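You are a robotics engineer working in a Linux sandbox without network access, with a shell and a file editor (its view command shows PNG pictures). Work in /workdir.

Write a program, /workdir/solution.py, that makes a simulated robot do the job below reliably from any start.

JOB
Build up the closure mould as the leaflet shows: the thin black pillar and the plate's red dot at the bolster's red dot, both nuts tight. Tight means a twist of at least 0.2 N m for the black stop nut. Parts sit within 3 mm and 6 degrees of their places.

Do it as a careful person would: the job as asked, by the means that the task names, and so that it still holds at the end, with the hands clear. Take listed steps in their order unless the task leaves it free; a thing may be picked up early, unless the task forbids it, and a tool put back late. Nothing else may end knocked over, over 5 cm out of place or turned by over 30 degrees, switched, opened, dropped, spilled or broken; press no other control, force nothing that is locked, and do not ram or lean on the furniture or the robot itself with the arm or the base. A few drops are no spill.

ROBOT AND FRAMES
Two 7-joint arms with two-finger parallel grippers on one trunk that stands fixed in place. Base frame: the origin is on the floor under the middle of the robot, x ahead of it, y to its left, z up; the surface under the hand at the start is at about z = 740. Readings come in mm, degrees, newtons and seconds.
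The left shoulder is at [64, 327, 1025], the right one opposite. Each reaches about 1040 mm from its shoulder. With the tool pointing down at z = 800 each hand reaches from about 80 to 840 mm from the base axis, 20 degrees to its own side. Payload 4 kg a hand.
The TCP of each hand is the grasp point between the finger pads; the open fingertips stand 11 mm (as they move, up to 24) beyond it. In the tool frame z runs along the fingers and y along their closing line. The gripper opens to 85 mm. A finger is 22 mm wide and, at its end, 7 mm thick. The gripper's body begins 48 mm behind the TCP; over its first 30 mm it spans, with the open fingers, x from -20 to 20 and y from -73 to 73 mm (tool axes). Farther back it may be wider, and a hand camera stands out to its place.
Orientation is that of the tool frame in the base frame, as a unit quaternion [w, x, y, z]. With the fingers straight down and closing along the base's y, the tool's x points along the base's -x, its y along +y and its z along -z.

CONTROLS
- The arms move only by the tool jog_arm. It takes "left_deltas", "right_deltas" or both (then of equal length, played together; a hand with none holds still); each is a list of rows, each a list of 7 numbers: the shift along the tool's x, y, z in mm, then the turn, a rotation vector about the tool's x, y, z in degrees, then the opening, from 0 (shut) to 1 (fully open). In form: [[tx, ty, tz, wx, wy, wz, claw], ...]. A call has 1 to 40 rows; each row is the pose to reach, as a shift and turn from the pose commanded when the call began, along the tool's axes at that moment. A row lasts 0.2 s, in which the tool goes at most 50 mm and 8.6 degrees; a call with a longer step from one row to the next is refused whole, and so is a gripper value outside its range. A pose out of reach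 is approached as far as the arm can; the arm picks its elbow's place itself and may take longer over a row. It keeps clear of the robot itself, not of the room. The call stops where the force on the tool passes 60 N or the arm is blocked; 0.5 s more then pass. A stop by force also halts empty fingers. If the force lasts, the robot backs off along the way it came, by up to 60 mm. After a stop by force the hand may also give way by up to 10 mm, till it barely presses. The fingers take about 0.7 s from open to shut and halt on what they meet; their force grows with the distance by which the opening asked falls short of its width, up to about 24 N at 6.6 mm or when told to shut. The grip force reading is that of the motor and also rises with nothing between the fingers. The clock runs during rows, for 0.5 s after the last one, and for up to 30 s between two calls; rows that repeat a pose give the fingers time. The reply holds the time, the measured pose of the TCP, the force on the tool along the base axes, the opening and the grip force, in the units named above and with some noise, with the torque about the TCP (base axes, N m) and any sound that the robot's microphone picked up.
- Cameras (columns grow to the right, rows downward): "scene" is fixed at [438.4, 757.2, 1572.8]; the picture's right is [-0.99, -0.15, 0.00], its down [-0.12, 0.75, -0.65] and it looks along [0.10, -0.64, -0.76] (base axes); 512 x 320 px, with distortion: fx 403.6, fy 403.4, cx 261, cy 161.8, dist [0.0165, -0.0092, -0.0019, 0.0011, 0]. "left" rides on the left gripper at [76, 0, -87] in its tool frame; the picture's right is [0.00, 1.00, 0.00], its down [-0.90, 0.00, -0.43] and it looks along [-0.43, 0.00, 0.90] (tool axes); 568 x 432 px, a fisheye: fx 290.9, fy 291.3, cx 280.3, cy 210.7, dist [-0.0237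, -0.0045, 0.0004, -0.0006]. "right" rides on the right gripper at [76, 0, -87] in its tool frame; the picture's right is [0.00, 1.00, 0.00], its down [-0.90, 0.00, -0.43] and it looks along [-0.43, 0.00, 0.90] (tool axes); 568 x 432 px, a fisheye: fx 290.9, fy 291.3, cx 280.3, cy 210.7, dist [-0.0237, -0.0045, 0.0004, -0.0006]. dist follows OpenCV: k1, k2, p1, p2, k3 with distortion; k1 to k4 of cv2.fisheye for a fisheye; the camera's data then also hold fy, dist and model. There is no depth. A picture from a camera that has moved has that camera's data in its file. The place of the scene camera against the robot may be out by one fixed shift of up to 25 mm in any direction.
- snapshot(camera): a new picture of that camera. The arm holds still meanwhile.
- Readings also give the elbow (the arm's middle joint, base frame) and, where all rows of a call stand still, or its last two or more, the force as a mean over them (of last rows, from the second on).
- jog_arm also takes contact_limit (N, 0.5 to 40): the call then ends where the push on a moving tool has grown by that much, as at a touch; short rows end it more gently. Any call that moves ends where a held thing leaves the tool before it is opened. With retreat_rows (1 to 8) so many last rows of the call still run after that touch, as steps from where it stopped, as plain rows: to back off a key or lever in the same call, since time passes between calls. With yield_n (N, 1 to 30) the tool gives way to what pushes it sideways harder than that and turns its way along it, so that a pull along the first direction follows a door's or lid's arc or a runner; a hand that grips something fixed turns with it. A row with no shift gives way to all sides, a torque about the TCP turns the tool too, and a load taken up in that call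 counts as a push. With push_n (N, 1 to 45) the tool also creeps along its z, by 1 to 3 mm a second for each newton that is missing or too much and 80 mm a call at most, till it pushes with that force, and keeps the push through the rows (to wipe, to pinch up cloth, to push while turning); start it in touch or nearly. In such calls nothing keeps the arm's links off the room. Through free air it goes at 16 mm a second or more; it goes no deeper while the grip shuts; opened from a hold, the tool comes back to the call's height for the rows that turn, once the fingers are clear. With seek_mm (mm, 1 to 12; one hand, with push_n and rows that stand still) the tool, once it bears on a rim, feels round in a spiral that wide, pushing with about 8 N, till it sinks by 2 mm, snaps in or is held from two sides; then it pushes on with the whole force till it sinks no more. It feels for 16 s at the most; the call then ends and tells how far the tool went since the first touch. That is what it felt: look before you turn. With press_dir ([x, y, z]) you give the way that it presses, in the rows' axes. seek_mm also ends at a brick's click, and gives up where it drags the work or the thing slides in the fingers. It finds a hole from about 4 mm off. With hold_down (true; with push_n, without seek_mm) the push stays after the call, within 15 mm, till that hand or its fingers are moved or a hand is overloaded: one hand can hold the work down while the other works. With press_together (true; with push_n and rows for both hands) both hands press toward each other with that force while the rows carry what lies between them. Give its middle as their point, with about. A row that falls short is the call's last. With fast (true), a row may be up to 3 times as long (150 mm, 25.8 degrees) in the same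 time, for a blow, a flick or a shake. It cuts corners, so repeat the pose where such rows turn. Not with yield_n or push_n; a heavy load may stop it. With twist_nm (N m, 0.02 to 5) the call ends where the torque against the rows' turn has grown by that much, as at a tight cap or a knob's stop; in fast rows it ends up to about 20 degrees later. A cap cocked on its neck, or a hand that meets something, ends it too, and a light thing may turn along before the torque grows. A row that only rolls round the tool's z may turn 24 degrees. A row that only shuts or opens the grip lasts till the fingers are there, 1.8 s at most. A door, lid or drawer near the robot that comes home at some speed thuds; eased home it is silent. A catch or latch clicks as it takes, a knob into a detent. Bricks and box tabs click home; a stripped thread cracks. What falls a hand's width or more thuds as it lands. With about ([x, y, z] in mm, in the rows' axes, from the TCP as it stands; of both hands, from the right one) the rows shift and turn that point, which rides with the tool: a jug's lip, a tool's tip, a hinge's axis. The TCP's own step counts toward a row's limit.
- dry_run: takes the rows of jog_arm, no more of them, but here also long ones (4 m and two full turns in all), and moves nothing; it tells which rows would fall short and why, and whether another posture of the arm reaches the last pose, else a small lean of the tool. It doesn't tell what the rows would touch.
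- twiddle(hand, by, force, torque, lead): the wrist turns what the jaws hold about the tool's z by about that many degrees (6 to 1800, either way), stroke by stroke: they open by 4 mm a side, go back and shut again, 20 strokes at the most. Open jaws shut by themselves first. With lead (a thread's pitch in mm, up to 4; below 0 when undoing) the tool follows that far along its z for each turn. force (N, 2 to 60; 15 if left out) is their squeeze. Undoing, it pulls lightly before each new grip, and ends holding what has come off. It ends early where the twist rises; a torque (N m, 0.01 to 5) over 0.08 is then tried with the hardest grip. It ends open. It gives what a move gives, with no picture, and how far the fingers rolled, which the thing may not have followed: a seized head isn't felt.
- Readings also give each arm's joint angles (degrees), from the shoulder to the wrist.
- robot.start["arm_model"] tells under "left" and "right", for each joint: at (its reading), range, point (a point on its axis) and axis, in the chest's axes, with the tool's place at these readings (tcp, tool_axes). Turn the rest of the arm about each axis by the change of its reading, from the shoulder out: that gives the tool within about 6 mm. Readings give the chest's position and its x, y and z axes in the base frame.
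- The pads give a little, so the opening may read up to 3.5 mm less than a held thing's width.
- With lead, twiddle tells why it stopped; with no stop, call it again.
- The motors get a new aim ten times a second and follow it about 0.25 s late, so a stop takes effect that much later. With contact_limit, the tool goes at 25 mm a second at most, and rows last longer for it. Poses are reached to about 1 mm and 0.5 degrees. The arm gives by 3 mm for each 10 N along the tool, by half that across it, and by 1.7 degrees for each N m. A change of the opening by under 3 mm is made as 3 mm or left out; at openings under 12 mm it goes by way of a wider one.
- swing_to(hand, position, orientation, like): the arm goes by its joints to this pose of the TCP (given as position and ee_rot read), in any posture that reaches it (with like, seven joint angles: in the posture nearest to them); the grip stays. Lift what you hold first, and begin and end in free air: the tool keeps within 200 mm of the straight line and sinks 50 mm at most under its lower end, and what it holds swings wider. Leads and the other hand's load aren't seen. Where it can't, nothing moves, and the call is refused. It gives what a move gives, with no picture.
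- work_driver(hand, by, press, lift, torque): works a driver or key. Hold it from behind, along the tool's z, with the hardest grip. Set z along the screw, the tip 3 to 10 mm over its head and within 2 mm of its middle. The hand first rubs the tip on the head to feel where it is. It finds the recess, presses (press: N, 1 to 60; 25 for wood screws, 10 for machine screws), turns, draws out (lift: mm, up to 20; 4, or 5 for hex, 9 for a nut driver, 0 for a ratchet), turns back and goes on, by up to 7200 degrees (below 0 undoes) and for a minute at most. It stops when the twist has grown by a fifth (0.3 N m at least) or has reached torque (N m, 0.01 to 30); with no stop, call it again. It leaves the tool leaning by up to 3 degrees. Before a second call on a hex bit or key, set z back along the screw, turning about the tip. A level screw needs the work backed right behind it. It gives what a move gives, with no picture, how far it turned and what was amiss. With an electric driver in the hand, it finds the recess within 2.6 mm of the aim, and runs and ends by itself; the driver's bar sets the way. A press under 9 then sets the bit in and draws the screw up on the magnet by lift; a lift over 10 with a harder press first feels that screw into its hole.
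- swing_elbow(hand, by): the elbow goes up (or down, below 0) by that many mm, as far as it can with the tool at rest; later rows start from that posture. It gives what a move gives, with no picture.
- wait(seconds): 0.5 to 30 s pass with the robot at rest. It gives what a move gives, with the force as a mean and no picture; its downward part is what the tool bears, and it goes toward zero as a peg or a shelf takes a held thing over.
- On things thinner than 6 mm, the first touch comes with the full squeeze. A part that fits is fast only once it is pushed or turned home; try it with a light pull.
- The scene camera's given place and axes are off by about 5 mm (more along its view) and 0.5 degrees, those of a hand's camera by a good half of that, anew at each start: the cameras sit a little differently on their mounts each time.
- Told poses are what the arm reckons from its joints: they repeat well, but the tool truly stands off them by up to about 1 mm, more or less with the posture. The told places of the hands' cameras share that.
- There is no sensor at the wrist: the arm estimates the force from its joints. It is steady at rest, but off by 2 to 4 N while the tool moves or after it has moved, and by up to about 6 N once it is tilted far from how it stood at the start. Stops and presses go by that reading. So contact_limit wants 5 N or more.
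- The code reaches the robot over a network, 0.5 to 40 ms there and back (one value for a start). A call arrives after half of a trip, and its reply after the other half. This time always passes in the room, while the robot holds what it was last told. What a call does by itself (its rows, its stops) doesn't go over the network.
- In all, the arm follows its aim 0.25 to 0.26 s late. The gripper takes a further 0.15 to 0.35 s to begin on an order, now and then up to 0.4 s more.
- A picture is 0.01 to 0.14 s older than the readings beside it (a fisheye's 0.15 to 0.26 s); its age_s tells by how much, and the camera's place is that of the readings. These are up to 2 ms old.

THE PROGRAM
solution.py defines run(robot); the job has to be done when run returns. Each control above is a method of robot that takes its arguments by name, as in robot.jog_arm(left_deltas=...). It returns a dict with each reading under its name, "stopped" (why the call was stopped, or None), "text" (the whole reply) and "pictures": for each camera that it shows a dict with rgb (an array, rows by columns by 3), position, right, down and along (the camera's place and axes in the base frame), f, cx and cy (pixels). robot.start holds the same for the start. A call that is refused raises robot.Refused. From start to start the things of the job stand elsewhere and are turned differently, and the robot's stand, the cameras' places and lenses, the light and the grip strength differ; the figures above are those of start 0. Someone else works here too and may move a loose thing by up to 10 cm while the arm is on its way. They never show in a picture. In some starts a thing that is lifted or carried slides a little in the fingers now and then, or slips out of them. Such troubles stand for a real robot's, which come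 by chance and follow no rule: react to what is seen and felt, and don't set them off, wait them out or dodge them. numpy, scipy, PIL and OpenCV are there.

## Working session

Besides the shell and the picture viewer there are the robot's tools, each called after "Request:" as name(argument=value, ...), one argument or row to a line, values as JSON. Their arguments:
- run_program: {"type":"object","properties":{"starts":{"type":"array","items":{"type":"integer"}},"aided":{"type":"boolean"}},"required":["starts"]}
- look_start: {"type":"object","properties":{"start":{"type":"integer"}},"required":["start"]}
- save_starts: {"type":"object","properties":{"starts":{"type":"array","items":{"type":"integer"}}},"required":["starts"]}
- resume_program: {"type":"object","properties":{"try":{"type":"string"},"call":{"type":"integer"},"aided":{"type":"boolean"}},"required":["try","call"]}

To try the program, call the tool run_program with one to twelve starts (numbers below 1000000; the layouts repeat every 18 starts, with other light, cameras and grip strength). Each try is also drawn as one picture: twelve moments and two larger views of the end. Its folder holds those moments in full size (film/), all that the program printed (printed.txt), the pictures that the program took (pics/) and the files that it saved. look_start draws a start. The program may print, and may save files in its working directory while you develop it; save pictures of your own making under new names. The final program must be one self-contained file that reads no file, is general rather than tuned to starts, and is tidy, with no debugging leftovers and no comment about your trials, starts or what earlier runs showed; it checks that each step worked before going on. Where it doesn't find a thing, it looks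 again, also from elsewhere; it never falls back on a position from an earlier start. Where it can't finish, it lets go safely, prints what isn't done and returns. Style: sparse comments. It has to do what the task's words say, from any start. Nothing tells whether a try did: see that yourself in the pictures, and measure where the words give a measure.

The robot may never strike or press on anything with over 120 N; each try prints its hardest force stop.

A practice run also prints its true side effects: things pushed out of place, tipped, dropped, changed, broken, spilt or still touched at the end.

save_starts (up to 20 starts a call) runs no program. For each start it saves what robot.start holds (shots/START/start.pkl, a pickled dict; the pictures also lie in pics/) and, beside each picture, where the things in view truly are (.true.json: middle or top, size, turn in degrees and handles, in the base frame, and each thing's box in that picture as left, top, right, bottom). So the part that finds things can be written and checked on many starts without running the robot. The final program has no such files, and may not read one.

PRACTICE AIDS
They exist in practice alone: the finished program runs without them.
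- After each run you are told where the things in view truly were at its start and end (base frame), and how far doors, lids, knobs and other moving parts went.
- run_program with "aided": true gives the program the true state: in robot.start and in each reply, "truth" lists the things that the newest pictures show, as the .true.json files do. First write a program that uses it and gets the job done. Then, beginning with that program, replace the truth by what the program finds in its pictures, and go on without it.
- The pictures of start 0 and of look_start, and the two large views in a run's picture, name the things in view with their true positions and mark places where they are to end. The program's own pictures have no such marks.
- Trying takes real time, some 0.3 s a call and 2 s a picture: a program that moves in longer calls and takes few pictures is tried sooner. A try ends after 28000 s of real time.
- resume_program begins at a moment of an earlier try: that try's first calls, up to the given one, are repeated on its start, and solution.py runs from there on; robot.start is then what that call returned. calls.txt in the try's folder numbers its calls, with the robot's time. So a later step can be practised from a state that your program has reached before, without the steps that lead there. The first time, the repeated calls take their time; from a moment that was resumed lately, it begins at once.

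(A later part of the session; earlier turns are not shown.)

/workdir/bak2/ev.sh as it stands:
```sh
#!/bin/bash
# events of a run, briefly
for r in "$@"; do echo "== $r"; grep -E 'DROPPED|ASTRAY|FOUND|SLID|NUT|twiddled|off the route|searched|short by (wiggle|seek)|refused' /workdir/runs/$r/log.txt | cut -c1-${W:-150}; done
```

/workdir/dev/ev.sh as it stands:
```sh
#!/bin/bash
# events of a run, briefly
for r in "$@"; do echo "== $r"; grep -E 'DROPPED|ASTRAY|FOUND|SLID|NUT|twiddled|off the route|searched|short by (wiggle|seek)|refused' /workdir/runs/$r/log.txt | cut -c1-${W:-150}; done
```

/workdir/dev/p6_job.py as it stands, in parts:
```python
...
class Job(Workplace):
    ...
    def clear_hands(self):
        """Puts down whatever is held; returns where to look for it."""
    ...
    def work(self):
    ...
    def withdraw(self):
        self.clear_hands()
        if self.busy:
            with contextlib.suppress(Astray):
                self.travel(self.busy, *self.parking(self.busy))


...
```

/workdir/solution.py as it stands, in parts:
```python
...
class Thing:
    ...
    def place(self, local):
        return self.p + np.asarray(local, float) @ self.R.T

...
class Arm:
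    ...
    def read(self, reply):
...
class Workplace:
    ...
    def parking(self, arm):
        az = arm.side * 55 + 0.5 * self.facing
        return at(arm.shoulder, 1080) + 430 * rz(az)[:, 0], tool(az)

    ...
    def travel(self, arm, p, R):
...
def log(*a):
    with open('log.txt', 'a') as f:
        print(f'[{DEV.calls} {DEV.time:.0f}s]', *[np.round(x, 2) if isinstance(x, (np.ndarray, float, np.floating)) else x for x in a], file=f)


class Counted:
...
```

```bash
cd /workdir/dev; cat p6_job.py; cat build.py log.py
```

```text
# ---------------------------------------------------------------- the job

PITCH = 1.25
TIGHT, TWIST = 0.2, 0.35
SLIDE = 6.3
LIFTING_REACH = {'plate': 865, 'core': 890}


class Job(Workplace):
    def __init__(self, robot):
        super().__init__(robot)
        self.robot = robot
        self.failed, self.hemmed = [], []

    # ------------------------------------------------------------ choosing the next move

    def free_spots(self, part):
        near, _, right, left = self.bench
        pts = grid(near + 70, near + 330, right + 90, left - 90, TABLE, 15).reshape(-1, 3) @ rz(self.facing).T
        room = np.min([t.distance(pts) for t in self.things(part)], 0) - part.size
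        cost = np.linalg.norm(pts - self.mould.p, axis=1) + 0.3 * np.linalg.norm(pts - part.p, axis=1)
        spots = []
        for k in np.argsort(cost - 4 * np.minimum(room, 70)):
            if room[k] > 18 and len(spots) < 24 and all(apart(pts[k], s) > 60 for s in spots):
                spots.append(pts[k, :2])
        return spots

    def holds(self, part, leans, things):
        return holds(self.arms, part, things, leans, self.failed)

    def detour(self, part, goal, leans):
        """A first move to a place on the bench from which the part can be stood up and built in."""
        things, spots = self.things(part), self.free_spots(part)
        stands = (pose_on_table(part.kind, *xy, goal.yaw) for xy in spots)
        stands = ((s, then.cost) for s in stands if (then := plan(self.holds(s, leans, things), goal, things)))
        stands = list(itertools.islice(stands, 10))

        def stand_up(thing, places):
            options = self.holds(thing, STEEP + SLANTED, things)
            if thing.upright and not options:
                options = holds(self.arms, thing, things, range(-27, 28, 3), self.failed, step=5)[:40]
            moves = [(m.cost + rest, m) for s, rest in places if (m := plan(options, s, things))]
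            return min(moves, key=lambda m: m[0], default=(np.inf, None))

        cost, move = stand_up(part, stands)
        if part.upright or cost < 7 or part.kind not in LYING:
            return move
        options = self.holds(part, SLANTED + CROSSWISE, things)
        if not options and 70 < part.tilt < 110:
            options = awkward_holds(self.arms, part, things, self.failed)
        layings = []
        for xy, yaw in itertools.product(spots, range(0, 360, 30)):
            lying = pose_on_table(part.kind, *xy, yaw, LYING[part.kind])
            if len(layings) < 6 and (first := plan(options, lying, things)):
                then = stand_up(lying, sorted(stands, key=lambda s: apart(s[0].p, xy))[:2])[0]
                layings += [(first.cost + then, first)] if then < min(cost - 0.5, 8) else []
        return min(layings, key=lambda m: m[0], default=(0, move))[1]

    def push_for(self, part):
        """A push that brings a part to where the fingers get round it."""
        things, (near, _, right, left) = self.things(part), self.bench
        best, tried = None, 0
        for push in pushes(self.arms, part, things):
            x, y, _ = push.part.middle @ rz(self.facing)
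            if x < near + 50 or not right + 50 < y < left - 50 or any(apart(push.start, p) < 10 for p, _ in self.failed):
                continue
            if tried > 60 or best and push.cost > best.cost:
                break
            tried, options = tried + 1, self.holds(push.part, STEEP + SLANTED + CROSSWISE, things)
            if options and (not best or push.cost + options[0].cost < best.cost):
                best = push._replace(cost=push.cost + options[0].cost)
        return best

    def hemmed_in(self, part):
        """Whether a part lies so near the mould that it will be hard to take when its turn comes."""
        earlier = itertools.takewhile(lambda place: place.kind != part.kind, self.open)
        things = self.things(part) + [place.out_of(self.mould.p, self.mould.R) for place in earlier]
        now, then = (min((hold.cost for hold in self.holds(part, STEEP + SLANTED + CROSSWISE, t)), default=99)
                     for t in (self.things(part), things))
        return then > now + 2

    def choose(self):
        """The next move, and the place in the mould if it ends there."""
        while self.hemmed:
            part = self.hemmed.pop()
            goal = next(place for place in self.open if place.kind == part.kind).out_of(self.mould.p, self.mould.R)
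            if move := self.detour(part, goal, STEEP):
                return move, None
        kind, places = self.open[0].kind, self.due()
        parts = sorted((t for t in self.loose if t.kind == kind), key=lambda t: (not t.upright, apart(t.p, self.mould.p)))
        for part in parts:
            if self.mould.distance(at(part.middle, TABLE + 20)) < 5:
                parts = [part]
                places.sort(key=lambda place: apart(self.mould.place(place.p), part.middle))
                break
        for place, leans in itertools.product(places, [[0]] if kind == 'nut' else [STEEP, STEEP + SLANTED]):
            goal = place.out_of(self.mould.p, self.mould.R)
            moves = [plan(self.holds(part, leans, self.things(part)), goal, self.things(part)) for part in parts]
            if any(moves):
                return min(filter(None, moves), key=lambda m: m.cost + 0.3 * (m.arm is not self.busy)), place
            for part in parts:
                if move := self.detour(part, goal, leans):
                    return move, None
        for part in parts:
            if push := self.push_for(part):
                return push, None
        self.reject(parts[0], 'there is no way to take the %s to its place')

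    def reject(self, part, why):
        self.loose = without(self.loose, part)
        self.doubted.append(part)
        raise Astray(why % part.kind, part.middle, part.yaw)

    # ------------------------------------------------------------ taking and putting down

    def locate(self, part, view):
        """The part as a close view shows it, at its place or moved from there."""
        others = self.things(part)
        seen = refine(part, [view], others, 3.0)
        log('  seen', part.kind, seen.middle - part.middle, seen.share, 'true err', dev_true(seen))
        look, (x, y, _) = part.kind if part.upright else 'lying ' + part.kind, part.middle
        if seen.share < 0.42 and look in LOOKS and part.middle[2] < TABLE + 45:
            for found in search([view], look, (x - 130, x + 130, y - 130, y + 130), 0, others, 2):
                found = refine(found, [view], others, 2.0)
                log('  searched', part.kind, found.middle - part.middle, found.score, found.share)
                if found.score + 0.7 * found.share > 0.9 and found.share > seen.share - 0.1:
                    return found
        if not seen.sure:
            self.reject(part, 'the %s is not where it was')
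        return seen

    def hover(self, move, p, R):
        """A place over the grasp from which the part is in sight, and the opening to have there."""
        top, things = move.part.skin()[:, 2].max(), self.things()
        options = []
        for opening, z in itertools.product((min(move.opening + 18, 85), move.opening), np.arange(75, 140, 5) + top):
            q = at(p - 0.5 * (z - p[2]) * R[:, 2], z)
            merit = min(hand_gaps(opening, q, R, things).min(), 22) - 50 * max(move.arm.strain(q, R) - 1, 0)
            options.append((merit, q, opening))
        return max(options, key=lambda o: o[0])[1:]

    def pick(self, move):
        """Looks at the part from close by and takes hold of it; False if the move has to be planned anew."""
        arm, part, swing = move.arm, move.part, move.swing or 0
        if not arm.mount.any():
            self.calibrate(arm, part)
        p, R = hand_for(move.held, part.swung(swing))
        above, arm.opening = self.hover(move, p, R)
        self.travel(arm, above, R)
        seen = self.locate(part, arm.snap())
        dev_note('seen', seen)
        if seen.tilt < 4:
            seen = seen.moved(seen.middle - seen.height / 2 * UP, rz(seen.yaw))
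        self.loose = without(self.loose, part) + [seen]
        if apart(seen.middle, part.middle) > 12 or np.linalg.norm(turn_of(part.R.T @ seen.R)) > 15:
            return False
        p, R = hand_for(move.held, seen.swung(swing))
        wider = min(move.opening + 8, 85)
        arm.opening = wider if hand_gaps(wider, p, R, self.things(seen))[1:].min(initial=99) > 6 else move.opening
        arm.settle(at(p, above[2] - 30), R)
        reached = arm.go((p, R), step=5.0, contact_limit=9)
        if reached:
            arm.grip(0.0)
        if reached and (abs(arm.width - PARTS[part.kind].width + 0.5) < 3.3 if move.swing is None else arm.width > 10):
            held = move.held.out_of(p, R).into(arm.p, arm.R)
            arm.take(held.moved(held.p - held.middle * [0, 1, 0], held.R))
            self.loose = without(self.loose, seen)
            return True
        overturned = seen.kind == 'ring' and seen.upright and abs(arm.width - 29.7) < 2
        if reached:
            arm.grip(move.opening)
        arm.go((at(arm.p, above[2]), R))
        if overturned:
            self.loose[-1] = seen.flipped()
            return False
        self.failed.append((p, R))
        self.reject(seen, 'the fingers did not close on the %s' if reached else 'the way down to the %s is not free')

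    def lift(self, arm):
        """Lifts the load; what is too heavy for the stretched arm is first drawn nearer along the bench."""
        (p, R), things = arm.aim, self.things()
        excess = apart(p, arm.shoulder) - LIFTING_REACH.get(arm.held.kind, np.inf)
        if excess > 0:
            ends = [p + excess * (1 + abs(a) / 130) * rz(heading(arm.shoulder - p) + a)[:, 0] for a in (0, 20, -20, 40, -40)]
            end = max(ends, key=lambda q: min(gaps(carried(arm.body(), q, R), things)[1:].min(), 10))
            arm.go((end, R), step=5.0, contact_limit=15)
        arm.rise(50, step=10.0, rest=0)

    def shove(self, push):
        arm = push.arm
        arm.opening = 0.0
        self.travel(arm, push.start + 80 * UP, push.axes)
        if arm.go((push.start, push.axes), step=5.0, contact_limit=7):
            arm.go((push.start + push.shift, push.axes), step=5.0, contact_limit=12)
            arm.go((arm.p - 4 * unit(push.shift), push.axes))
        else:
            self.failed.append((push.start, push.axes))
        arm.rise(80, step=12.0)
        self.loose = without(self.loose, push.part.moved(push.part.p - push.shift, push.part.R), 10)
        raise Astray('the %s had to be pushed clear' % push.part.kind, push.part.middle, push.part.yaw)

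    def inspect_load(self, arm, view):
        """Measures how the part sits in the fingers; True if it has slid."""
        load, half, tip = arm.load(), arm.width / 2 + 7.5, tip_length(arm.width)
        fingers = [Thing('finger', [0, y, tip - 60]).out_of(arm.p, arm.R) for y in (-half, half)]
        axes = np.column_stack([unit(np.cross(arm.R[:, 1], load.R[:, 2])), arm.R[:, 1], load.R[:, 2]])
        pivot = arm.p + (tip - PARTS[load.kind].hold) * arm.R[:, 2], axes
        spin = 2 * (load.kind in SYMMETRY)
        # One picture tells little along the line of sight, so the freer guesses have to fit much better.
        guesses = [(0.0, load, [0.6, 0.4, 0.5, 0.3, 0.3, spin]),
                   (0.13, load.moved(load.p - 4.5 * UP, load.R), [0.3, 0.4, 2, 0.3, 0.3, spin]),
                   (0.33, load, [1, 0.4, 4, 0.3, 7, 2 * spin])]
        fits = [(fit(guess, [view], slack, pivot, fingers, masked=False)[0], doubt) for doubt, guess, slack in guesses]
        seen = max(fits, key=lambda f: f[0].share - f[1])[0]
        slid = np.linalg.norm(seen.p - load.p) > 2.5 or angle(seen.R[:, 2], load.R[:, 2]) > 3
        log('  in hand', load.kind, *[x for t, _ in fits for x in (np.round((t.middle - load.middle) @ axes, 1), np.round(turn_of(t.R @ load.R.T) @ axes, 1)[1:], t.share, '*' * (t is seen))], 'SLID' * bool(slid), 'true err', dev_true(seen))
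        dev_note('hand', load, seen)
        if seen.share < 0.3:
            return False
        arm.held = seen.into(arm.p, arm.R)
        return slid

    def carry(self, arm, goal, height):
        """Brings the load to a height over goal; returns the picture that it was last checked in."""
        for _ in range(3):
            p, R = hand_for(arm.held, goal)
            self.travel(arm, p + height * UP, R)
            view = arm.snap()
            if not self.inspect_load(arm, view):
                break
        return view

    def release(self, arm, rise):
        part, arm.held = arm.load(), None
        arm.grip(PARTS[part.kind].width + 8)
        arm.rise(rise, step=15.0, rest=2)
        return part

    def set_down(self, arm, goal):
        self.carry(arm, goal, 45)
        p, R = hand_for(arm.held, goal)
        arm.go((p + 11 * UP, R), step=5.0, contact_limit=9)
        for limit in (5, 8):
            if arm.p[2] > p[2] + 2.5:
                arm.go((p - 7 * UP, R), step=1.3, contact_limit=limit)
        log('  set down', arm.p - p)
        return goal.moved(at(self.release(arm, 55).p, goal.p[2]), goal.R)

    def put_aside(self, arm):
        """Frees the hand by putting its load on the bench; returns where that is."""
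        load, things = arm.load(), self.things()
        poses = [(0, 0)] + [(yaw, LYING[load.kind]) for yaw in range(0, 360, 30) if load.kind in LYING]
        for (yaw, tilt), xy in itertools.product(poses, self.free_spots(load)):
            goal = pose_on_table(load.kind, *xy, yaw if tilt else load.yaw, tilt)
            if move := plan([Hold(0, arm, load, arm.held)], goal, things):
                return self.set_down(arm, move.goal)
        arm.go((at(arm.p, TABLE), arm.R), step=4.0, contact_limit=6)
        return self.release(arm, 70)

    # ------------------------------------------------------------ building in

    def line_up(self, arm, seat):
        """Brings the load just over its seat, by a picture that shows both; returns the seat in the base frame."""
        entry, mould = PARTS[seat.kind].entry, self.sightings.get(arm, self.mould)
        view = self.carry(arm, seat.out_of(mould.p, mould.R), entry + 24)
        mould = fit(mould, [view], [1, 1, 0.5, 0, 0, 0.3], others=[arm.load()])[0]
        log('  mould', mould.p - self.mould.p, mould.yaw - self.mould.yaw, mould.share)
        dev_note('mould', mould)
        goal = seat.out_of(mould.p, mould.R)
        p, R = hand_for(arm.held, goal)
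        if hand_gaps(round(arm.width), p, R, self.things()).min() < -1.5 or goal.kind == 'nut' and R[2, 2] > -0.998:
            raise Astray('the %s sits askew in the fingers' % goal.kind, goal.p)
        arm.settle(p + (entry + 5) * UP, R)
        return goal

    def feel_in(self, arm, goal):
        """Lowers the part to goal, working it in if it catches; returns how far it stays short."""
        p, R = hand_for(arm.held, goal)
        push = PARTS[goal.kind].push
        for manner in ('straight', 'wiggle', 'seek'):
            here, down = arm.aim[0], (-UP @ arm.aim[1]).tolist()
            if manner == 'wiggle':
                base, twist = at(goal.p, arm.load().p[2]), 0.5 if goal.kind == 'plate' else 2
                poses = [goal.moved(base + 0.8 * rz(60 * k)[:, 0], rz(twist * np.sin(1.4 * k)) @ goal.R) for k in range(10)]
                arm.jog([hand_for(arm.held, pose) for pose in poses] + [(at(p, here[2]), R)], push_n=push, press_dir=down)
            elif manner == 'seek':
                arm.jog([arm.aim] * 3, push_n=push, seek_mm=4, press_dir=down)
            if arm.load().p[2] > goal.p[2] + 2.5:
                arm.go((at(arm.p if manner == 'seek' else p, p[2] - 6), R), step=3.0, contact_limit=push)
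            short = arm.load().p[2] - goal.p[2]
            log('  short by', manner, short)
            if short < (2.5 if manner == 'straight' else SLIDE):
                break
        return short

    def insert(self, arm, seat):
        entry = PARTS[seat.kind].entry
        for _ in range(2):
            goal = self.line_up(arm, seat)
            short = self.feel_in(arm, goal)
            if short < SLIDE:
                self.release(arm, entry + 45)
                return
            arm.rise(entry + 24 - short, step=8.0)
        raise Astray('the %s does not go in' % seat.kind, goal.p)

    def catches(self, arm):
        """Gives the nut a first turn on its stud; a light pull shows whether the thread has caught."""
        p, R = arm.aim
        arm.jog([(p, R @ rz(a)) for a in range(8, int(min(137, 165 + arm.roll_sign * arm.joints[6])), 8)], push_n=5, twist_nm=0.5)
        low = arm.p[2]
        log('  stroke', arm.p - p, arm.force, arm.stopped)
        arm.rise(7.5, step=1.5, rest=2)
        log('  pull', arm.p[2] - low, arm.force)
        caught = arm.p[2] < low + 1.5
        arm.rise(-4.5 * caught)
        return caught

    def start_nut(self, arm, seat, on_stud):
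        for k in range(7):
            if k or not on_stud:
                p, R = hand_for(arm.held, self.line_up(arm, seat))
                arm.go((p + UP + 1.6 * (k > 1) * rz(144 * k)[:, 0], R), step=2.0, contact_limit=6)
                log('  short by', arm.p[2] - p[2])
            if self.catches(arm):
                return
            arm.rise(20, step=5.0)
        raise Astray('the nut does not catch its thread', arm.load().p)

    def tighten(self, arm, spot):
        """Turns the nut down with the TCP at spot; returns the greatest twist that it has taken."""
        R, twists = tool(heading(spot - arm.shoulder) + 70), []
        for _ in range(8):
            arm.settle(spot, R)
            arm.read(self.robot.twiddle(hand=arm.name, by=900, force=15, torque=TWIST, lead=PITCH))
            log('  twiddled', arm.p, arm.width, arm.stopped, arm.joints)
            if arm.stopped:
                # A weak grip slips on the nut before the twist asked for.
                slip = re.search(r'about ([\d.]+) N m', arm.stopped)
                twists.append(float(slip[1]) if slip else TWIST * ('torque asked' in arm.stopped))
                if twists[-1] > 1.3 * TIGHT or len(twists) == 3:
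                    break
        return max(twists, default=0.0)

    def screw_on(self, arm, seat, on_stud):
        stud = self.mould.place(seat.p)
        if not on_stud or arm.load().p[2] > stud[2] + 3:
            self.start_nut(arm, seat, on_stud)
        spot = at(arm.load().p, arm.p[2] + stud[2] + 3 - arm.load().p[2])
        arm.held = None
        arm.grip(PARTS['nut'].width + 14)
        twist = self.tighten(arm, spot)
        arm.rise(55, step=15.0, rest=2)
        if twist < 1.1 * TIGHT:
            raise Astray('the nut did not come tight', stud)

    def make_move(self):
        kind = self.open[0].kind
        if not any(t.kind == kind for t in self.loose):
            raise Astray('no %s is at hand' % kind, self.mould.p)
        move, place = self.choose()
        arm, kind = move.arm, move.part.kind
        if isinstance(move, Push):
            log('MOVE push', kind, arm.name, move.part.middle, move.shift, move.cost)
            self.shove(move)
        log('MOVE', kind, arm.name, move.part.middle, 'tilt', move.part.tilt, 'to', move.goal.p, move.goal.tilt, 'cost', move.cost, 'final', place is not None, 'swing', move.swing, 'pick', *split(hand_for(move.held, move.part.swung(move.swing or 0))[1]), 'put', *split(hand_for(move.held, move.goal)[1]))
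        if not self.pick(move):
            return
        on_stud = place and kind == 'nut' and apart(arm.load().p, move.goal.p) < 8
        if not on_stud:
            self.lift(arm)
        if place is None:
            part = self.set_down(arm, move.goal)
            if move.swing is not None:
                raise Astray('the %s was held awkwardly' % kind, part.middle)
            self.loose.append(part)
            return
        seat = move.goal.into(self.mould.p, self.mould.R)
        if kind == 'nut':
            self.screw_on(arm, seat, on_stud)
        else:
            self.insert(arm, seat)
        if self.seat(place, [arm.snap()])[1] > 3.5 and self.seat(place, self.look_round(move.goal.p))[1] > 3.5:
            raise Astray('the %s does not show in its place' % kind, move.goal.p)
        self.build_in(place)

    def clear_hands(self):
        """Puts down whatever is held; returns where to look for it."""
        for arm in self.arms:
            if arm.held:
                try:
                    part = self.put_aside(arm)
                    return part.middle, part.yaw
                except Astray as trouble:
                    return trouble.spot, trouble.yaw
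        return None

    def work(self):
        for arm in self.arms:
            arm.unfold(*self.parking(arm))
        self.survey()
        self.hemmed = [t for t in self.loose if self.mould.distance(t.middle) < 120 and self.hemmed_in(t)]
        moves = 0
        while self.open:
            left = len(self.open)
            try:
                self.make_move()
            except Astray as trouble:
                print('Looking again: %s.' % trouble)
                log('ASTRAY', trouble)
                self.recover(*(self.clear_hands() or (trouble.spot, trouble.yaw)))
                if self.open and not any(t.kind == self.open[0].kind for t in self.loose):
                    if not self.doubted:
                        raise Stuck('a %s is not to be found' % self.open[0].kind)
                    self.doubted, moves = [], moves + 5
            moves = moves + 1 if len(self.open) == left else 0
            if moves > 16:
                raise Stuck('a %s cannot be brought into its place' % self.open[0].kind)

    def withdraw(self):
        self.clear_hands()
        if self.busy:
            with contextlib.suppress(Astray):
                self.travel(self.busy, *self.parking(self.busy))


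def run(robot):
    robot = Counted(robot)  # dev
    job = Job(robot)
    try:
        job.work()
    except (Stuck, robot.Refused) as reason:
        left = collections.Counter(place.kind for place in job.open)
        print('Stopped: %s. Not built in: %s.' % (reason, ', '.join('%d %s' % (n, kind) for kind, n in left.items())))
    else:
        print('The mould is built up and both nuts are tight.')
    job.withdraw()
import re, sys
final = 'final' in sys.argv
parts = ['p1_geom', 'p2_things', 'p2b_hunt', 'p3_arm', 'p4_plan', 'p5_look', 'p6_job'] + ([] if final else ['log'])
s = ''.join(open(f'/workdir/dev/{p}.py').read() for p in parts)
if final:
    s = ''.join(l for l in s.splitlines(True) if not re.match(r'\s*(log|dev_note)\(', l) and not l.rstrip().endswith('# dev'))
for extra in sys.argv[1:]:
    if extra.endswith('.py'): s += '\n\n' + open(extra).read()
open('/workdir/solution.py', 'w').write(s)
compile(s, 'solution.py', 'exec')
print(len(s.splitlines()), 'lines')


np.set_printoptions(suppress=True, linewidth=200)
DEV = SimpleNamespace(calls=0, time=0.0, truth=None, last=None)


def log(*a):
    with open('log.txt', 'a') as f:
        print(f'[{DEV.calls} {DEV.time:.0f}s]', *[np.round(x, 2) if isinstance(x, (np.ndarray, float, np.floating)) else x for x in a], file=f)


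class Counted:
    def __init__(self, robot):
        self.r, self.start, self.Refused = robot, robot.start, robot.Refused

    def __getattr__(self, name):
        def call(**kw):
            DEV.calls += 1
            reply = getattr(self.r, name)(**kw)
            DEV.time = reply.get('time_s', DEV.time)
            DEV.truth = reply.get('truth') or DEV.truth
            DEV.last = reply
            text = reply.get('text', '')
            if name not in ('jog_arm', 'snapshot', 'swing_to') or 'sound' in text or 'heard' in text:
                log('  text', name, ' | '.join(l for l in text.split('\n') if not l.startswith(('left_', 'right_', 'chest', 'time_s')))[:600])
            return reply
        return call


def dev_move(arm, p, R, n, options):
    log('    mv', arm.name[0], n, options or '', 'to', np.round(p, 1), 'err', np.round(arm.p - p, 1), np.round(turn_of(arm.R @ R.T), 1), 'F', np.round(arm.force, 1),
        'w', arm.width, 'q', np.round(arm.joints).astype(int), arm.stopped or '')


def dev_picture(arm):
    import pickle
    with open('pictures.pkl', 'ab') as f:
        pickle.dump((DEV.calls, arm.name, arm.p, arm.R, arm.width, arm.mount, arm.held and (arm.held.kind, arm.held.p, arm.held.R), DEV.truth), f)


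def dev_note(tag, *things):
    import pickle
    with open('notes.pkl', 'ab') as f:
        pickle.dump((DEV.calls, tag, [(t.kind, t.p, t.R) for t in things]), f)


def dev_true(thing):
    names = {'core': 'mould core', 'pillar': 'guide pillar', 'thin pillar': 'thin black pillar', 'spring': 'die spring', 'ring': 'stripper ring'}
    T = DEV.truth['things'] if isinstance(DEV.truth, dict) and 'things' in DEV.truth else DEV.truth or []
    c = [np.array(t['centre']) for t in T if isinstance(t, dict) and t.get('name') == names.get(thing.kind)]
    return np.round(thing.middle - min(c, key=lambda x: np.linalg.norm(x - thing.middle)), 1) if c else ''
```

```bash
cd /workdir/dev; W=170 ./ev.sh $(cd ../runs; ls -d 016_*)
```

```text
== 016_start22
[304 722s]   twiddled [540.1 100.  870.3] 41.6 None [  47.6   55.5   15.4   50.8  -12.7   75.9 -103.7]
[306 791s]   twiddled [539.8 100.2 869.3] 41.6 None [  47.9   55.2   15.7   51.6  -12.8   75.  -103.6]
[308 816s]   twiddled [540.1  99.7 873.4] 42.0 the twist at the wrist rose to the torque asked for [  47.6   54.6   15.3   52.1  -12.9   74.7 -102.3]
[341 957s]   twiddled [540.2 -60.  872.7] 41.6 None [ 40.7  42.4  21.6  79.2 -17.4  61.7 -96.9]
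[343 1027s]   twiddled [540.2 -59.9 871.4] 42.0 None [ 40.7  43.   21.   78.1 -15.9  62.6 -98.3]
[345 1060s]   twiddled [540.1 -60.2 873.2] 42.0 the twist at the wrist rose to the torque asked for [ 32.9  41.5   6.4  78.6  -4.7  60.3 -49.4]
== 016_start23
[47 140s]   short by wiggle -1.55
[80 200s]   short by wiggle -1.1
[308 721s]   twiddled [540.2  99.5 871. ] 42.0 None [  47.4   54.8   15.8   52.1  -14.    74.7 -102.3]
[310 790s]   twiddled [540.1  99.8 870. ] 42.0 None [  47.4   55.5   15.4   50.8  -13.2   75.8 -103.4]
[312 828s]   twiddled [540.5  99.5 873. ] 42.3 it turns too hard, or the strokes slip, at about 0.31 N m [ 40.7  54.6  -2.2  51.4   1.7  74.1 -26. ]
[323 850s] ASTRAY the fingers did not close on the nut
[331 867s]   FOUND nut [400.33 312.03 753.7 ] 90.0 true err 
[362 997s]   twiddled [539.9 -60.5 872.1] 42.0 None [ 28.   52.9 -26.4  60.5  22.7  70.6  96.9]
[364 1066s]   twiddled [539.8 -60.8 871.7] 42.0 None [ 27.9  53.9 -27.6  58.8  23.7  72.7  96.4]
[366 1091s]   twiddled [539.9 -60.4 873.2] 42.3 it turns too hard, or the strokes slip, at about 0.29 N m [ 23.4  56.1 -38.8  58.8  32.5  74.7 141.5]
== 016_start24
[73 178s]   short by wiggle 0.25
[173 357s]   short by wiggle 2.91
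[242 498s] DROPPED ring [494.51 130.9  878.81]
[243 499s] ASTRAY the ring slipped out of the fingers
[251 514s]   FOUND ring [505.7  162.33 748.03] 180.0 true err [ 0.7 -2.7  0. ]
[297 624s] DROPPED ring [ 573.49 -148.08  791.4 ]
[298 626s] ASTRAY the ring slipped out of the fingers
[306 639s]   FOUND ring [ 571.14 -149.59  757.48] 90.0 true err [ 0.1 -1.6  0.5]
[360 825s]   twiddled [589.  149.6 872.5] 41.6 None [  4.1  45.8 -27.2  75.8  20.8  63.4  95.4]
[362 894s]   twiddled [589.1 149.8 871.1] 42.0 None [  3.2  46.5 -29.4  75.6  22.8  63.9  94.1]
[364 969s]   twiddled [588.4 148.8 874.3] 41.6 the twist at the wrist rose to the torque asked for [ 23.2  42.3   8.   76.8  -6.1  61.3 -85.9]
[395 1096s]   twiddled [588.5 -10.4 872.5] 41.6 None [ 21.8  54.9 -27.3  56.2  23.   73.5  97.4]
[397 1165s]   twiddled [588.3 -10.6 871.1] 42.0 None [ 21.8  54.3 -26.8  57.6  22.7  71.9  97.2]
[399 1190s]   twiddled [588.1 -10.9 873.6] 41.6 the twist at the wrist rose to the torque asked for [ 23.   54.2 -24.5  56.4  20.9  72.9  87.6]
== 016_start26
[89 222s]   short by wiggle 2.78
[297 700s]   twiddled [589.7  98.1 873.6] 41.6 None [  9.4  48.2 -29.1  71.2  24.   66.1  93.5]
[299 769s]   twiddled [590.   98.6 871.8] 42.0 None [  9.7  49.  -28.9  69.9  23.6  67.5  94.4]
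[301 846s]   twiddled [589.7  98.9 875.4] 41.6 the twist at the wrist rose to the torque asked for [ 15.8  45.8 -15.3  71.2  12.3  64.4  43.3]
[346 1001s]   twiddled [590.5 -60.  872.4] 41.6 None [  34.3   47.9   16.1   66.6  -13.3   67.8 -101.1]
[349 1072s]   twiddled [590.4 -60.  869.9] 41.6 None [  35.9   48.4   19.1   66.7  -15.5   68.  -100.1]
[351 1098s]   twiddled [590.2 -60.4 873.5] 42.0 the twist at the wrist rose to the torque asked for [  37.5   48.    22.2   67.6  -17.6   67.6 -109.1]
== 016_start30
[56 151s] DROPPED core [657.57 489.8  827.43]
[57 152s] ASTRAY the core slipped out of the fingers
[65 165s]   FOUND core [659.44 490.27 775.99] 0.0 true err [ 1.4  1.3 -0. ]
[103 240s]   short by wiggle 2.07
[140 304s] DROPPED pillar [609.74 403.92 826.1 ]
[141 306s] ASTRAY the pillar slipped out of the fingers
[186 386s] DROPPED spring [528.02 -90.21 880.88]
[187 387s] ASTRAY the spring slipped out of the fingers
[196 408s]   FOUND spring [ 559.15 -124.52  752.5 ] 90.0 true err [ 0.2  1.5 -0.5]
[375 854s]   twiddled [590.1 149.8 872.3] 41.5 None [  3.9  46.3 -28.9  75.4  23.4  64.2  93.6]
[377 923s]   twiddled [590.1 149.8 870.7] 42.0 None [  3.6  46.5 -29.2  75.5  23.4  64.1  93.2]
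[379 990s]   twiddled [590.  149.2 873.3] 42.0 None [  7.7  44.4 -20.7  76.1  16.4  62.1  61.5]
[381 1037s]   twiddled [590.3 149.8 874. ] 42.0 the twist at the wrist rose to the torque asked for [14.4 43.3 -8.3 75.5  6.9 62.1 19.3]
[430 1198s]   twiddled [589.9  -9.6 871.4] 41.5 None [ 40.7  51.6  22.3  60.3 -18.3  71.4 -99.3]
[432 1267s]   twiddled [590.4 -10.2 871.3] 42.0 None [  39.1   51.5   19.    59.7  -15.7   71.6 -100.8]
[434 1342s]   twiddled [589.8 -10.1 873.7] 42.0 None [ 34.5  50.4   8.7  60.2  -7.9  69.9 -63. ]
[436 1410s]   twiddled [589.2  -9.6 872.5] 41.5 None [ 34.4  50.7   7.8  59.9  -6.6  70.2 -58.8]
[438 1502s]   twiddled [590.3  -9.4 873.1] 42.0 None [26.8 51.1 -9.9 59.7  8.5 69.8 11.2]
[440 1538s]   twiddled [589.9  -9.9 873.1] 42.0 it turns too hard, or the strokes slip, at about 0.32 N m [ 29.9  50.7  -2.2  59.6   1.6  70.  -18.9]
== 016_start31
[47 138s]   short by wiggle 0.57
[75 194s]   short by wiggle -0.21
[217 468s] DROPPED plate [ 669.56 -321.11  903.92]
[218 470s] ASTRAY the plate slipped out of the fingers
[246 522s] DROPPED ring [ 598.04 -576.15  797.75]
[247 524s] ASTRAY the ring slipped out of the fingers
[255 536s]   FOUND ring [ 631.34 -533.13  754.75] 175.62 true err [1.3 1.9 6.8]
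[301 624s] ASTRAY the fingers did not close on the ring
[309 641s]   FOUND ring [ 630.79 -533.77  748.03] 180.0 true err [0.8 0.2 0. ]
[378 871s]   twiddled [590.    0.6 871.9] 41.6 None [ 21.6  53.1 -24.6  59.3  21.1  70.7  98.1]
[380 941s]   twiddled [590.5   0.5 872.1] 42.0 None [ 20.9  54.1 -26.6  57.8  22.6  72.5  97.4]
[382 965s]   twiddled [590.3   0.6 873.9] 42.0 the twist at the wrist rose to the torque asked for [ 21.8  53.8 -24.6  57.4  20.8  72.7  87.6]
[425 1132s]   twiddled [ 590.4 -159.9  871. ] 41.6 None [ 28.7  43.3  21.   77.5 -16.9  62.4 -97.1]
[427 1201s]   twiddled [ 590.5 -160.4  870.2] 42.0 None [ 29.3  43.8  22.3  77.1 -17.8  63.1 -96.9]
[429 1243s]   twiddled [ 590.6 -159.8  872.9] 42.0 the twist at the wrist rose to the torque asked for [ 21.6  42.3   7.1  77.1  -5.4  61.1 -43.6]
== 016_start32
[49 144s]   short by wiggle -4.45
[63 169s]   short by wiggle -5.11
[114 256s] DROPPED pillar [674.49 270.48 917.58]
[115 258s] ASTRAY the pillar slipped out of the fingers
[240 502s]   in hand ring [-1.3  0.6 -0.8] [-0.  0.] 0.37  [ 0.1  0.6 -3.5] [ 0. -0.] 0.76 * [ 0.3  0.6 -3.7] [-0.1  0. ] 0.71  SLID true err [-0.4 -0.5  0.5]
[320 736s]   twiddled [540.1  99.1 871.3] 41.7 None [  8.8  43.3 -30.   82.3  23.3  60.5  92.3]
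[322 805s]   twiddled [539.8  99.3 871. ] 42.0 None [  8.   43.4 -31.6  82.9  25.   60.2  90.9]
[324 834s]   twiddled [539.9  98.6 872. ] 42.3 it turns too hard, or the strokes slip, at about 0.24 N m [ -1.   50.3 -51.5  81.7  40.5  67.5 168.5]
[326 904s]   twiddled [540.5  98.4 874.7] 42.3 None [ -1.9  50.6 -53.3  81.9  41.9  67.9 169.3]
[328 947s]   twiddled [540.2  99.4 874. ] 42.3 it turns too hard, or the strokes slip, at about 0.24 N m [  8.4  43.3 -31.2  82.2  24.6  61.1  88.1]
[330 987s]   twiddled [539.8  99.1 873.8] 42.3 it turns too hard, or the strokes slip, at about 0.26 N m [  6.9  43.9 -33.6  82.2  26.   61.4  94.5]
[362 1122s]   twiddled [539.6 -61.  872.2] 42.0 None [ 26.9  53.7 -29.2  59.8  24.5  71.7  96.5]
[364 1192s]   twiddled [539.5 -60.8 871.3] 42.3 None [ 27.2  53.4 -28.5  60.3  24.5  71.2  96.1]
[366 1261s]   twiddled [539.8 -60.9 873.4] 42.0 None [ 25.4  54.5 -32.9  59.3  27.4  72.9 115.1]
[368 1344s]   twiddled [539.2 -62.  874.4] 42.3 None [ 31.4  51.7 -18.3  59.9  15.5  70.2  54.1]
[370 1400s]   twiddled [539.4 -61.  873.7] 42.3 it turns too hard, or the strokes slip, at about 0.26 N m [ 32.6  51.6 -15.5  59.5  13.2  70.6  42.6]
[372 1478s]   twiddled [539.1 -60.4 874.6] 42.0 it turns too hard, or the strokes slip, at about 0.28 N m [ 34.5  50.7 -10.7  60.3   9.2  69.5  23.1]
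== 016_start33
[60 151s]   short by wiggle -0.31
[241 502s]   in hand ring [-0.5 -0.2 -0.3] [ 0. -0.] 0.45  [ 0.1 -0.2 -2.5] [-0.  0.] 0.62 * [-0.  -0.1 -2.1] [ 0.5 -0. ] 0.5  SLID true err [-0.1  0.7 -0.2]
[305 696s]   twiddled [690.6 100.6 870.6] 41.6 None [ 12.9  60.5 -21.9  42.2  18.8  79.1 102.3]
[307 764s]   twiddled [689.9  99.9 870.5] 41.9 None [ 14.5  60.9 -19.4  40.8  17.8  80.4 102.8]
[309 790s]   twiddled [690.3 100.4 872.8] 41.9 the twist at the wrist rose to the torque asked for [ 14.   60.7 -19.8  40.7  17.3  80.4 102. ]
[342 925s]   twiddled [690.3 -59.5 872.4] 41.6 None [  25.5   61.6    9.8   36.3   -9.4   81.9 -106.9]
[344 995s]   twiddled [690.3 -59.9 872. ] 41.9 None [  26.3   62.    13.1   35.8  -12.3   82.6 -105.2]
[346 1036s]   twiddled [690.8 -60.1 872.2] 41.9 the twist at the wrist rose to the torque asked for [ 24.2  62.8   4.7  33.5  -4.3  83.9 -49. ]
```

```bash
cd /workdir/runs; grep -h 'text twiddle' 016_start32/log.txt 016_start30/log.txt | cut -c1-420; ls 016_start32 016_start32/film
```

```text
[320 736s]   text twiddle fingers rolled: 900.0 | strokes: 6
[322 805s]   text twiddle fingers rolled: 900.0 | strokes: 6
[324 834s]   text twiddle fingers rolled: 218.0 | strokes: 3 | stopped: it turns too hard, or the strokes slip, at about 0.24 N m
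[326 904s]   text twiddle fingers rolled: 630.0 | strokes: 8
[328 947s]   text twiddle fingers rolled: 345.0 | strokes: 4 | stopped: it turns too hard, or the strokes slip, at about 0.24 N m
[330 987s]   text twiddle fingers rolled: 345.0 | strokes: 4 | stopped: it turns too hard, or the strokes slip, at about 0.26 N m
[362 1122s]   text twiddle fingers rolled: 900.0 | strokes: 6
[364 1192s]   text twiddle fingers rolled: 900.0 | strokes: 6
[366 1261s]   text twiddle fingers rolled: 551.0 | strokes: 6
[368 1344s]   text twiddle fingers rolled: 673.0 | strokes: 8
[370 1400s]   text twiddle fingers rolled: 439.0 | strokes: 5 | stopped: it turns too hard, or the strokes slip, at about 0.26 N m
[372 1478s]   text twiddle fingers rolled: 617.0 | strokes: 8 | stopped: it turns too hard, or the strokes slip, at about 0.28 N m
[375 854s]   text twiddle fingers rolled: 900.0 | strokes: 6
[377 923s]   text twiddle fingers rolled: 900.0 | strokes: 6
[379 990s]   text twiddle fingers rolled: 503.0 | strokes: 7
[381 1037s]   text twiddle fingers rolled: 324.0 | strokes: 5 | stopped: the twist at the wrist rose to the torque asked for
[430 1198s]   text twiddle fingers rolled: 900.0 | strokes: 6
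[432 1267s]   text twiddle fingers rolled: 900.0 | strokes: 6
[434 1342s]   text twiddle fingers rolled: 498.0 | strokes: 8
[436 1410s]   text twiddle fingers rolled: 493.0 | strokes: 7
[438 1502s]   text twiddle fingers rolled: 713.0 | strokes: 9
[440 1538s]   text twiddle fingers rolled: 257.0 | strokes: 4 | stopped: it turns too hard, or the strokes slip, at about 0.32 N m
016_start32:
calls.txt
film
film.png
log.txt
notes.pkl
pics
pictures.pkl
printed.txt
solution.py

016_start32/film:
00_0s.png
01_41s.png
02_84s.png
03_148s.png
04_212s.png
05_301s.png
06_373s.png
07_518s.png
08_805s.png
09_1056s.png
10_1261s.png
11_1486s.png
```

View /workdir/runs/016_start32/film.png

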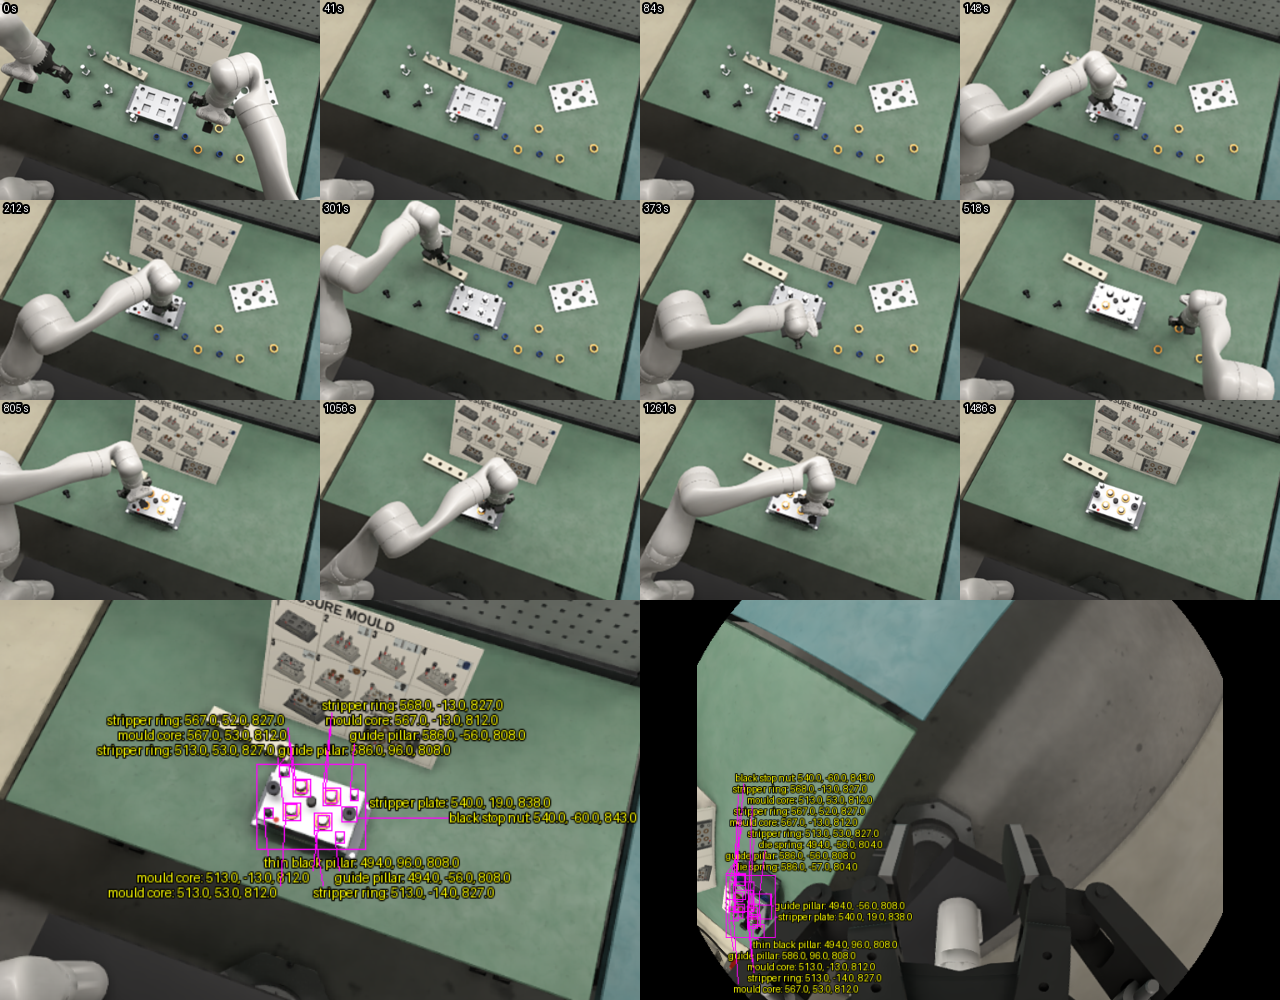

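```bash
cd /workdir/dev; python - <<'E'
s=open('p6_job.py').read()
old=s[s.index("    def withdraw(self):"):]
new='''    def withdraw(self):
        with contextlib.suppress(Astray, self.robot.Refused):
            self.clear_hands()
            if self.busy:
                self.travel(self.busy, *self.parking(self.busy))


def run(robot):
    robot = Counted(robot)  # dev
    job = Job(robot)
    try:
        job.work()
    except Exception as reason:
        log('FAILED', __import__('traceback').format_exc())
        left = collections.Counter(place.kind for place in job.open)
        print('Stopped: %s. Not built in: %s.' % (reason, ', '.join('%d %s' % (n, kind) for kind, n in left.items())))
    else:
        print('The mould is built up and both nuts are tight.')
    job.withdraw()
'''
open('p6_job.py','w').write(s.replace(old,new))
E
python build.py final && python -m pyflakes ../solution.py; python build.py
```

```text
1820 lines
1909 lines
python3.13: No module named pyflakes
```

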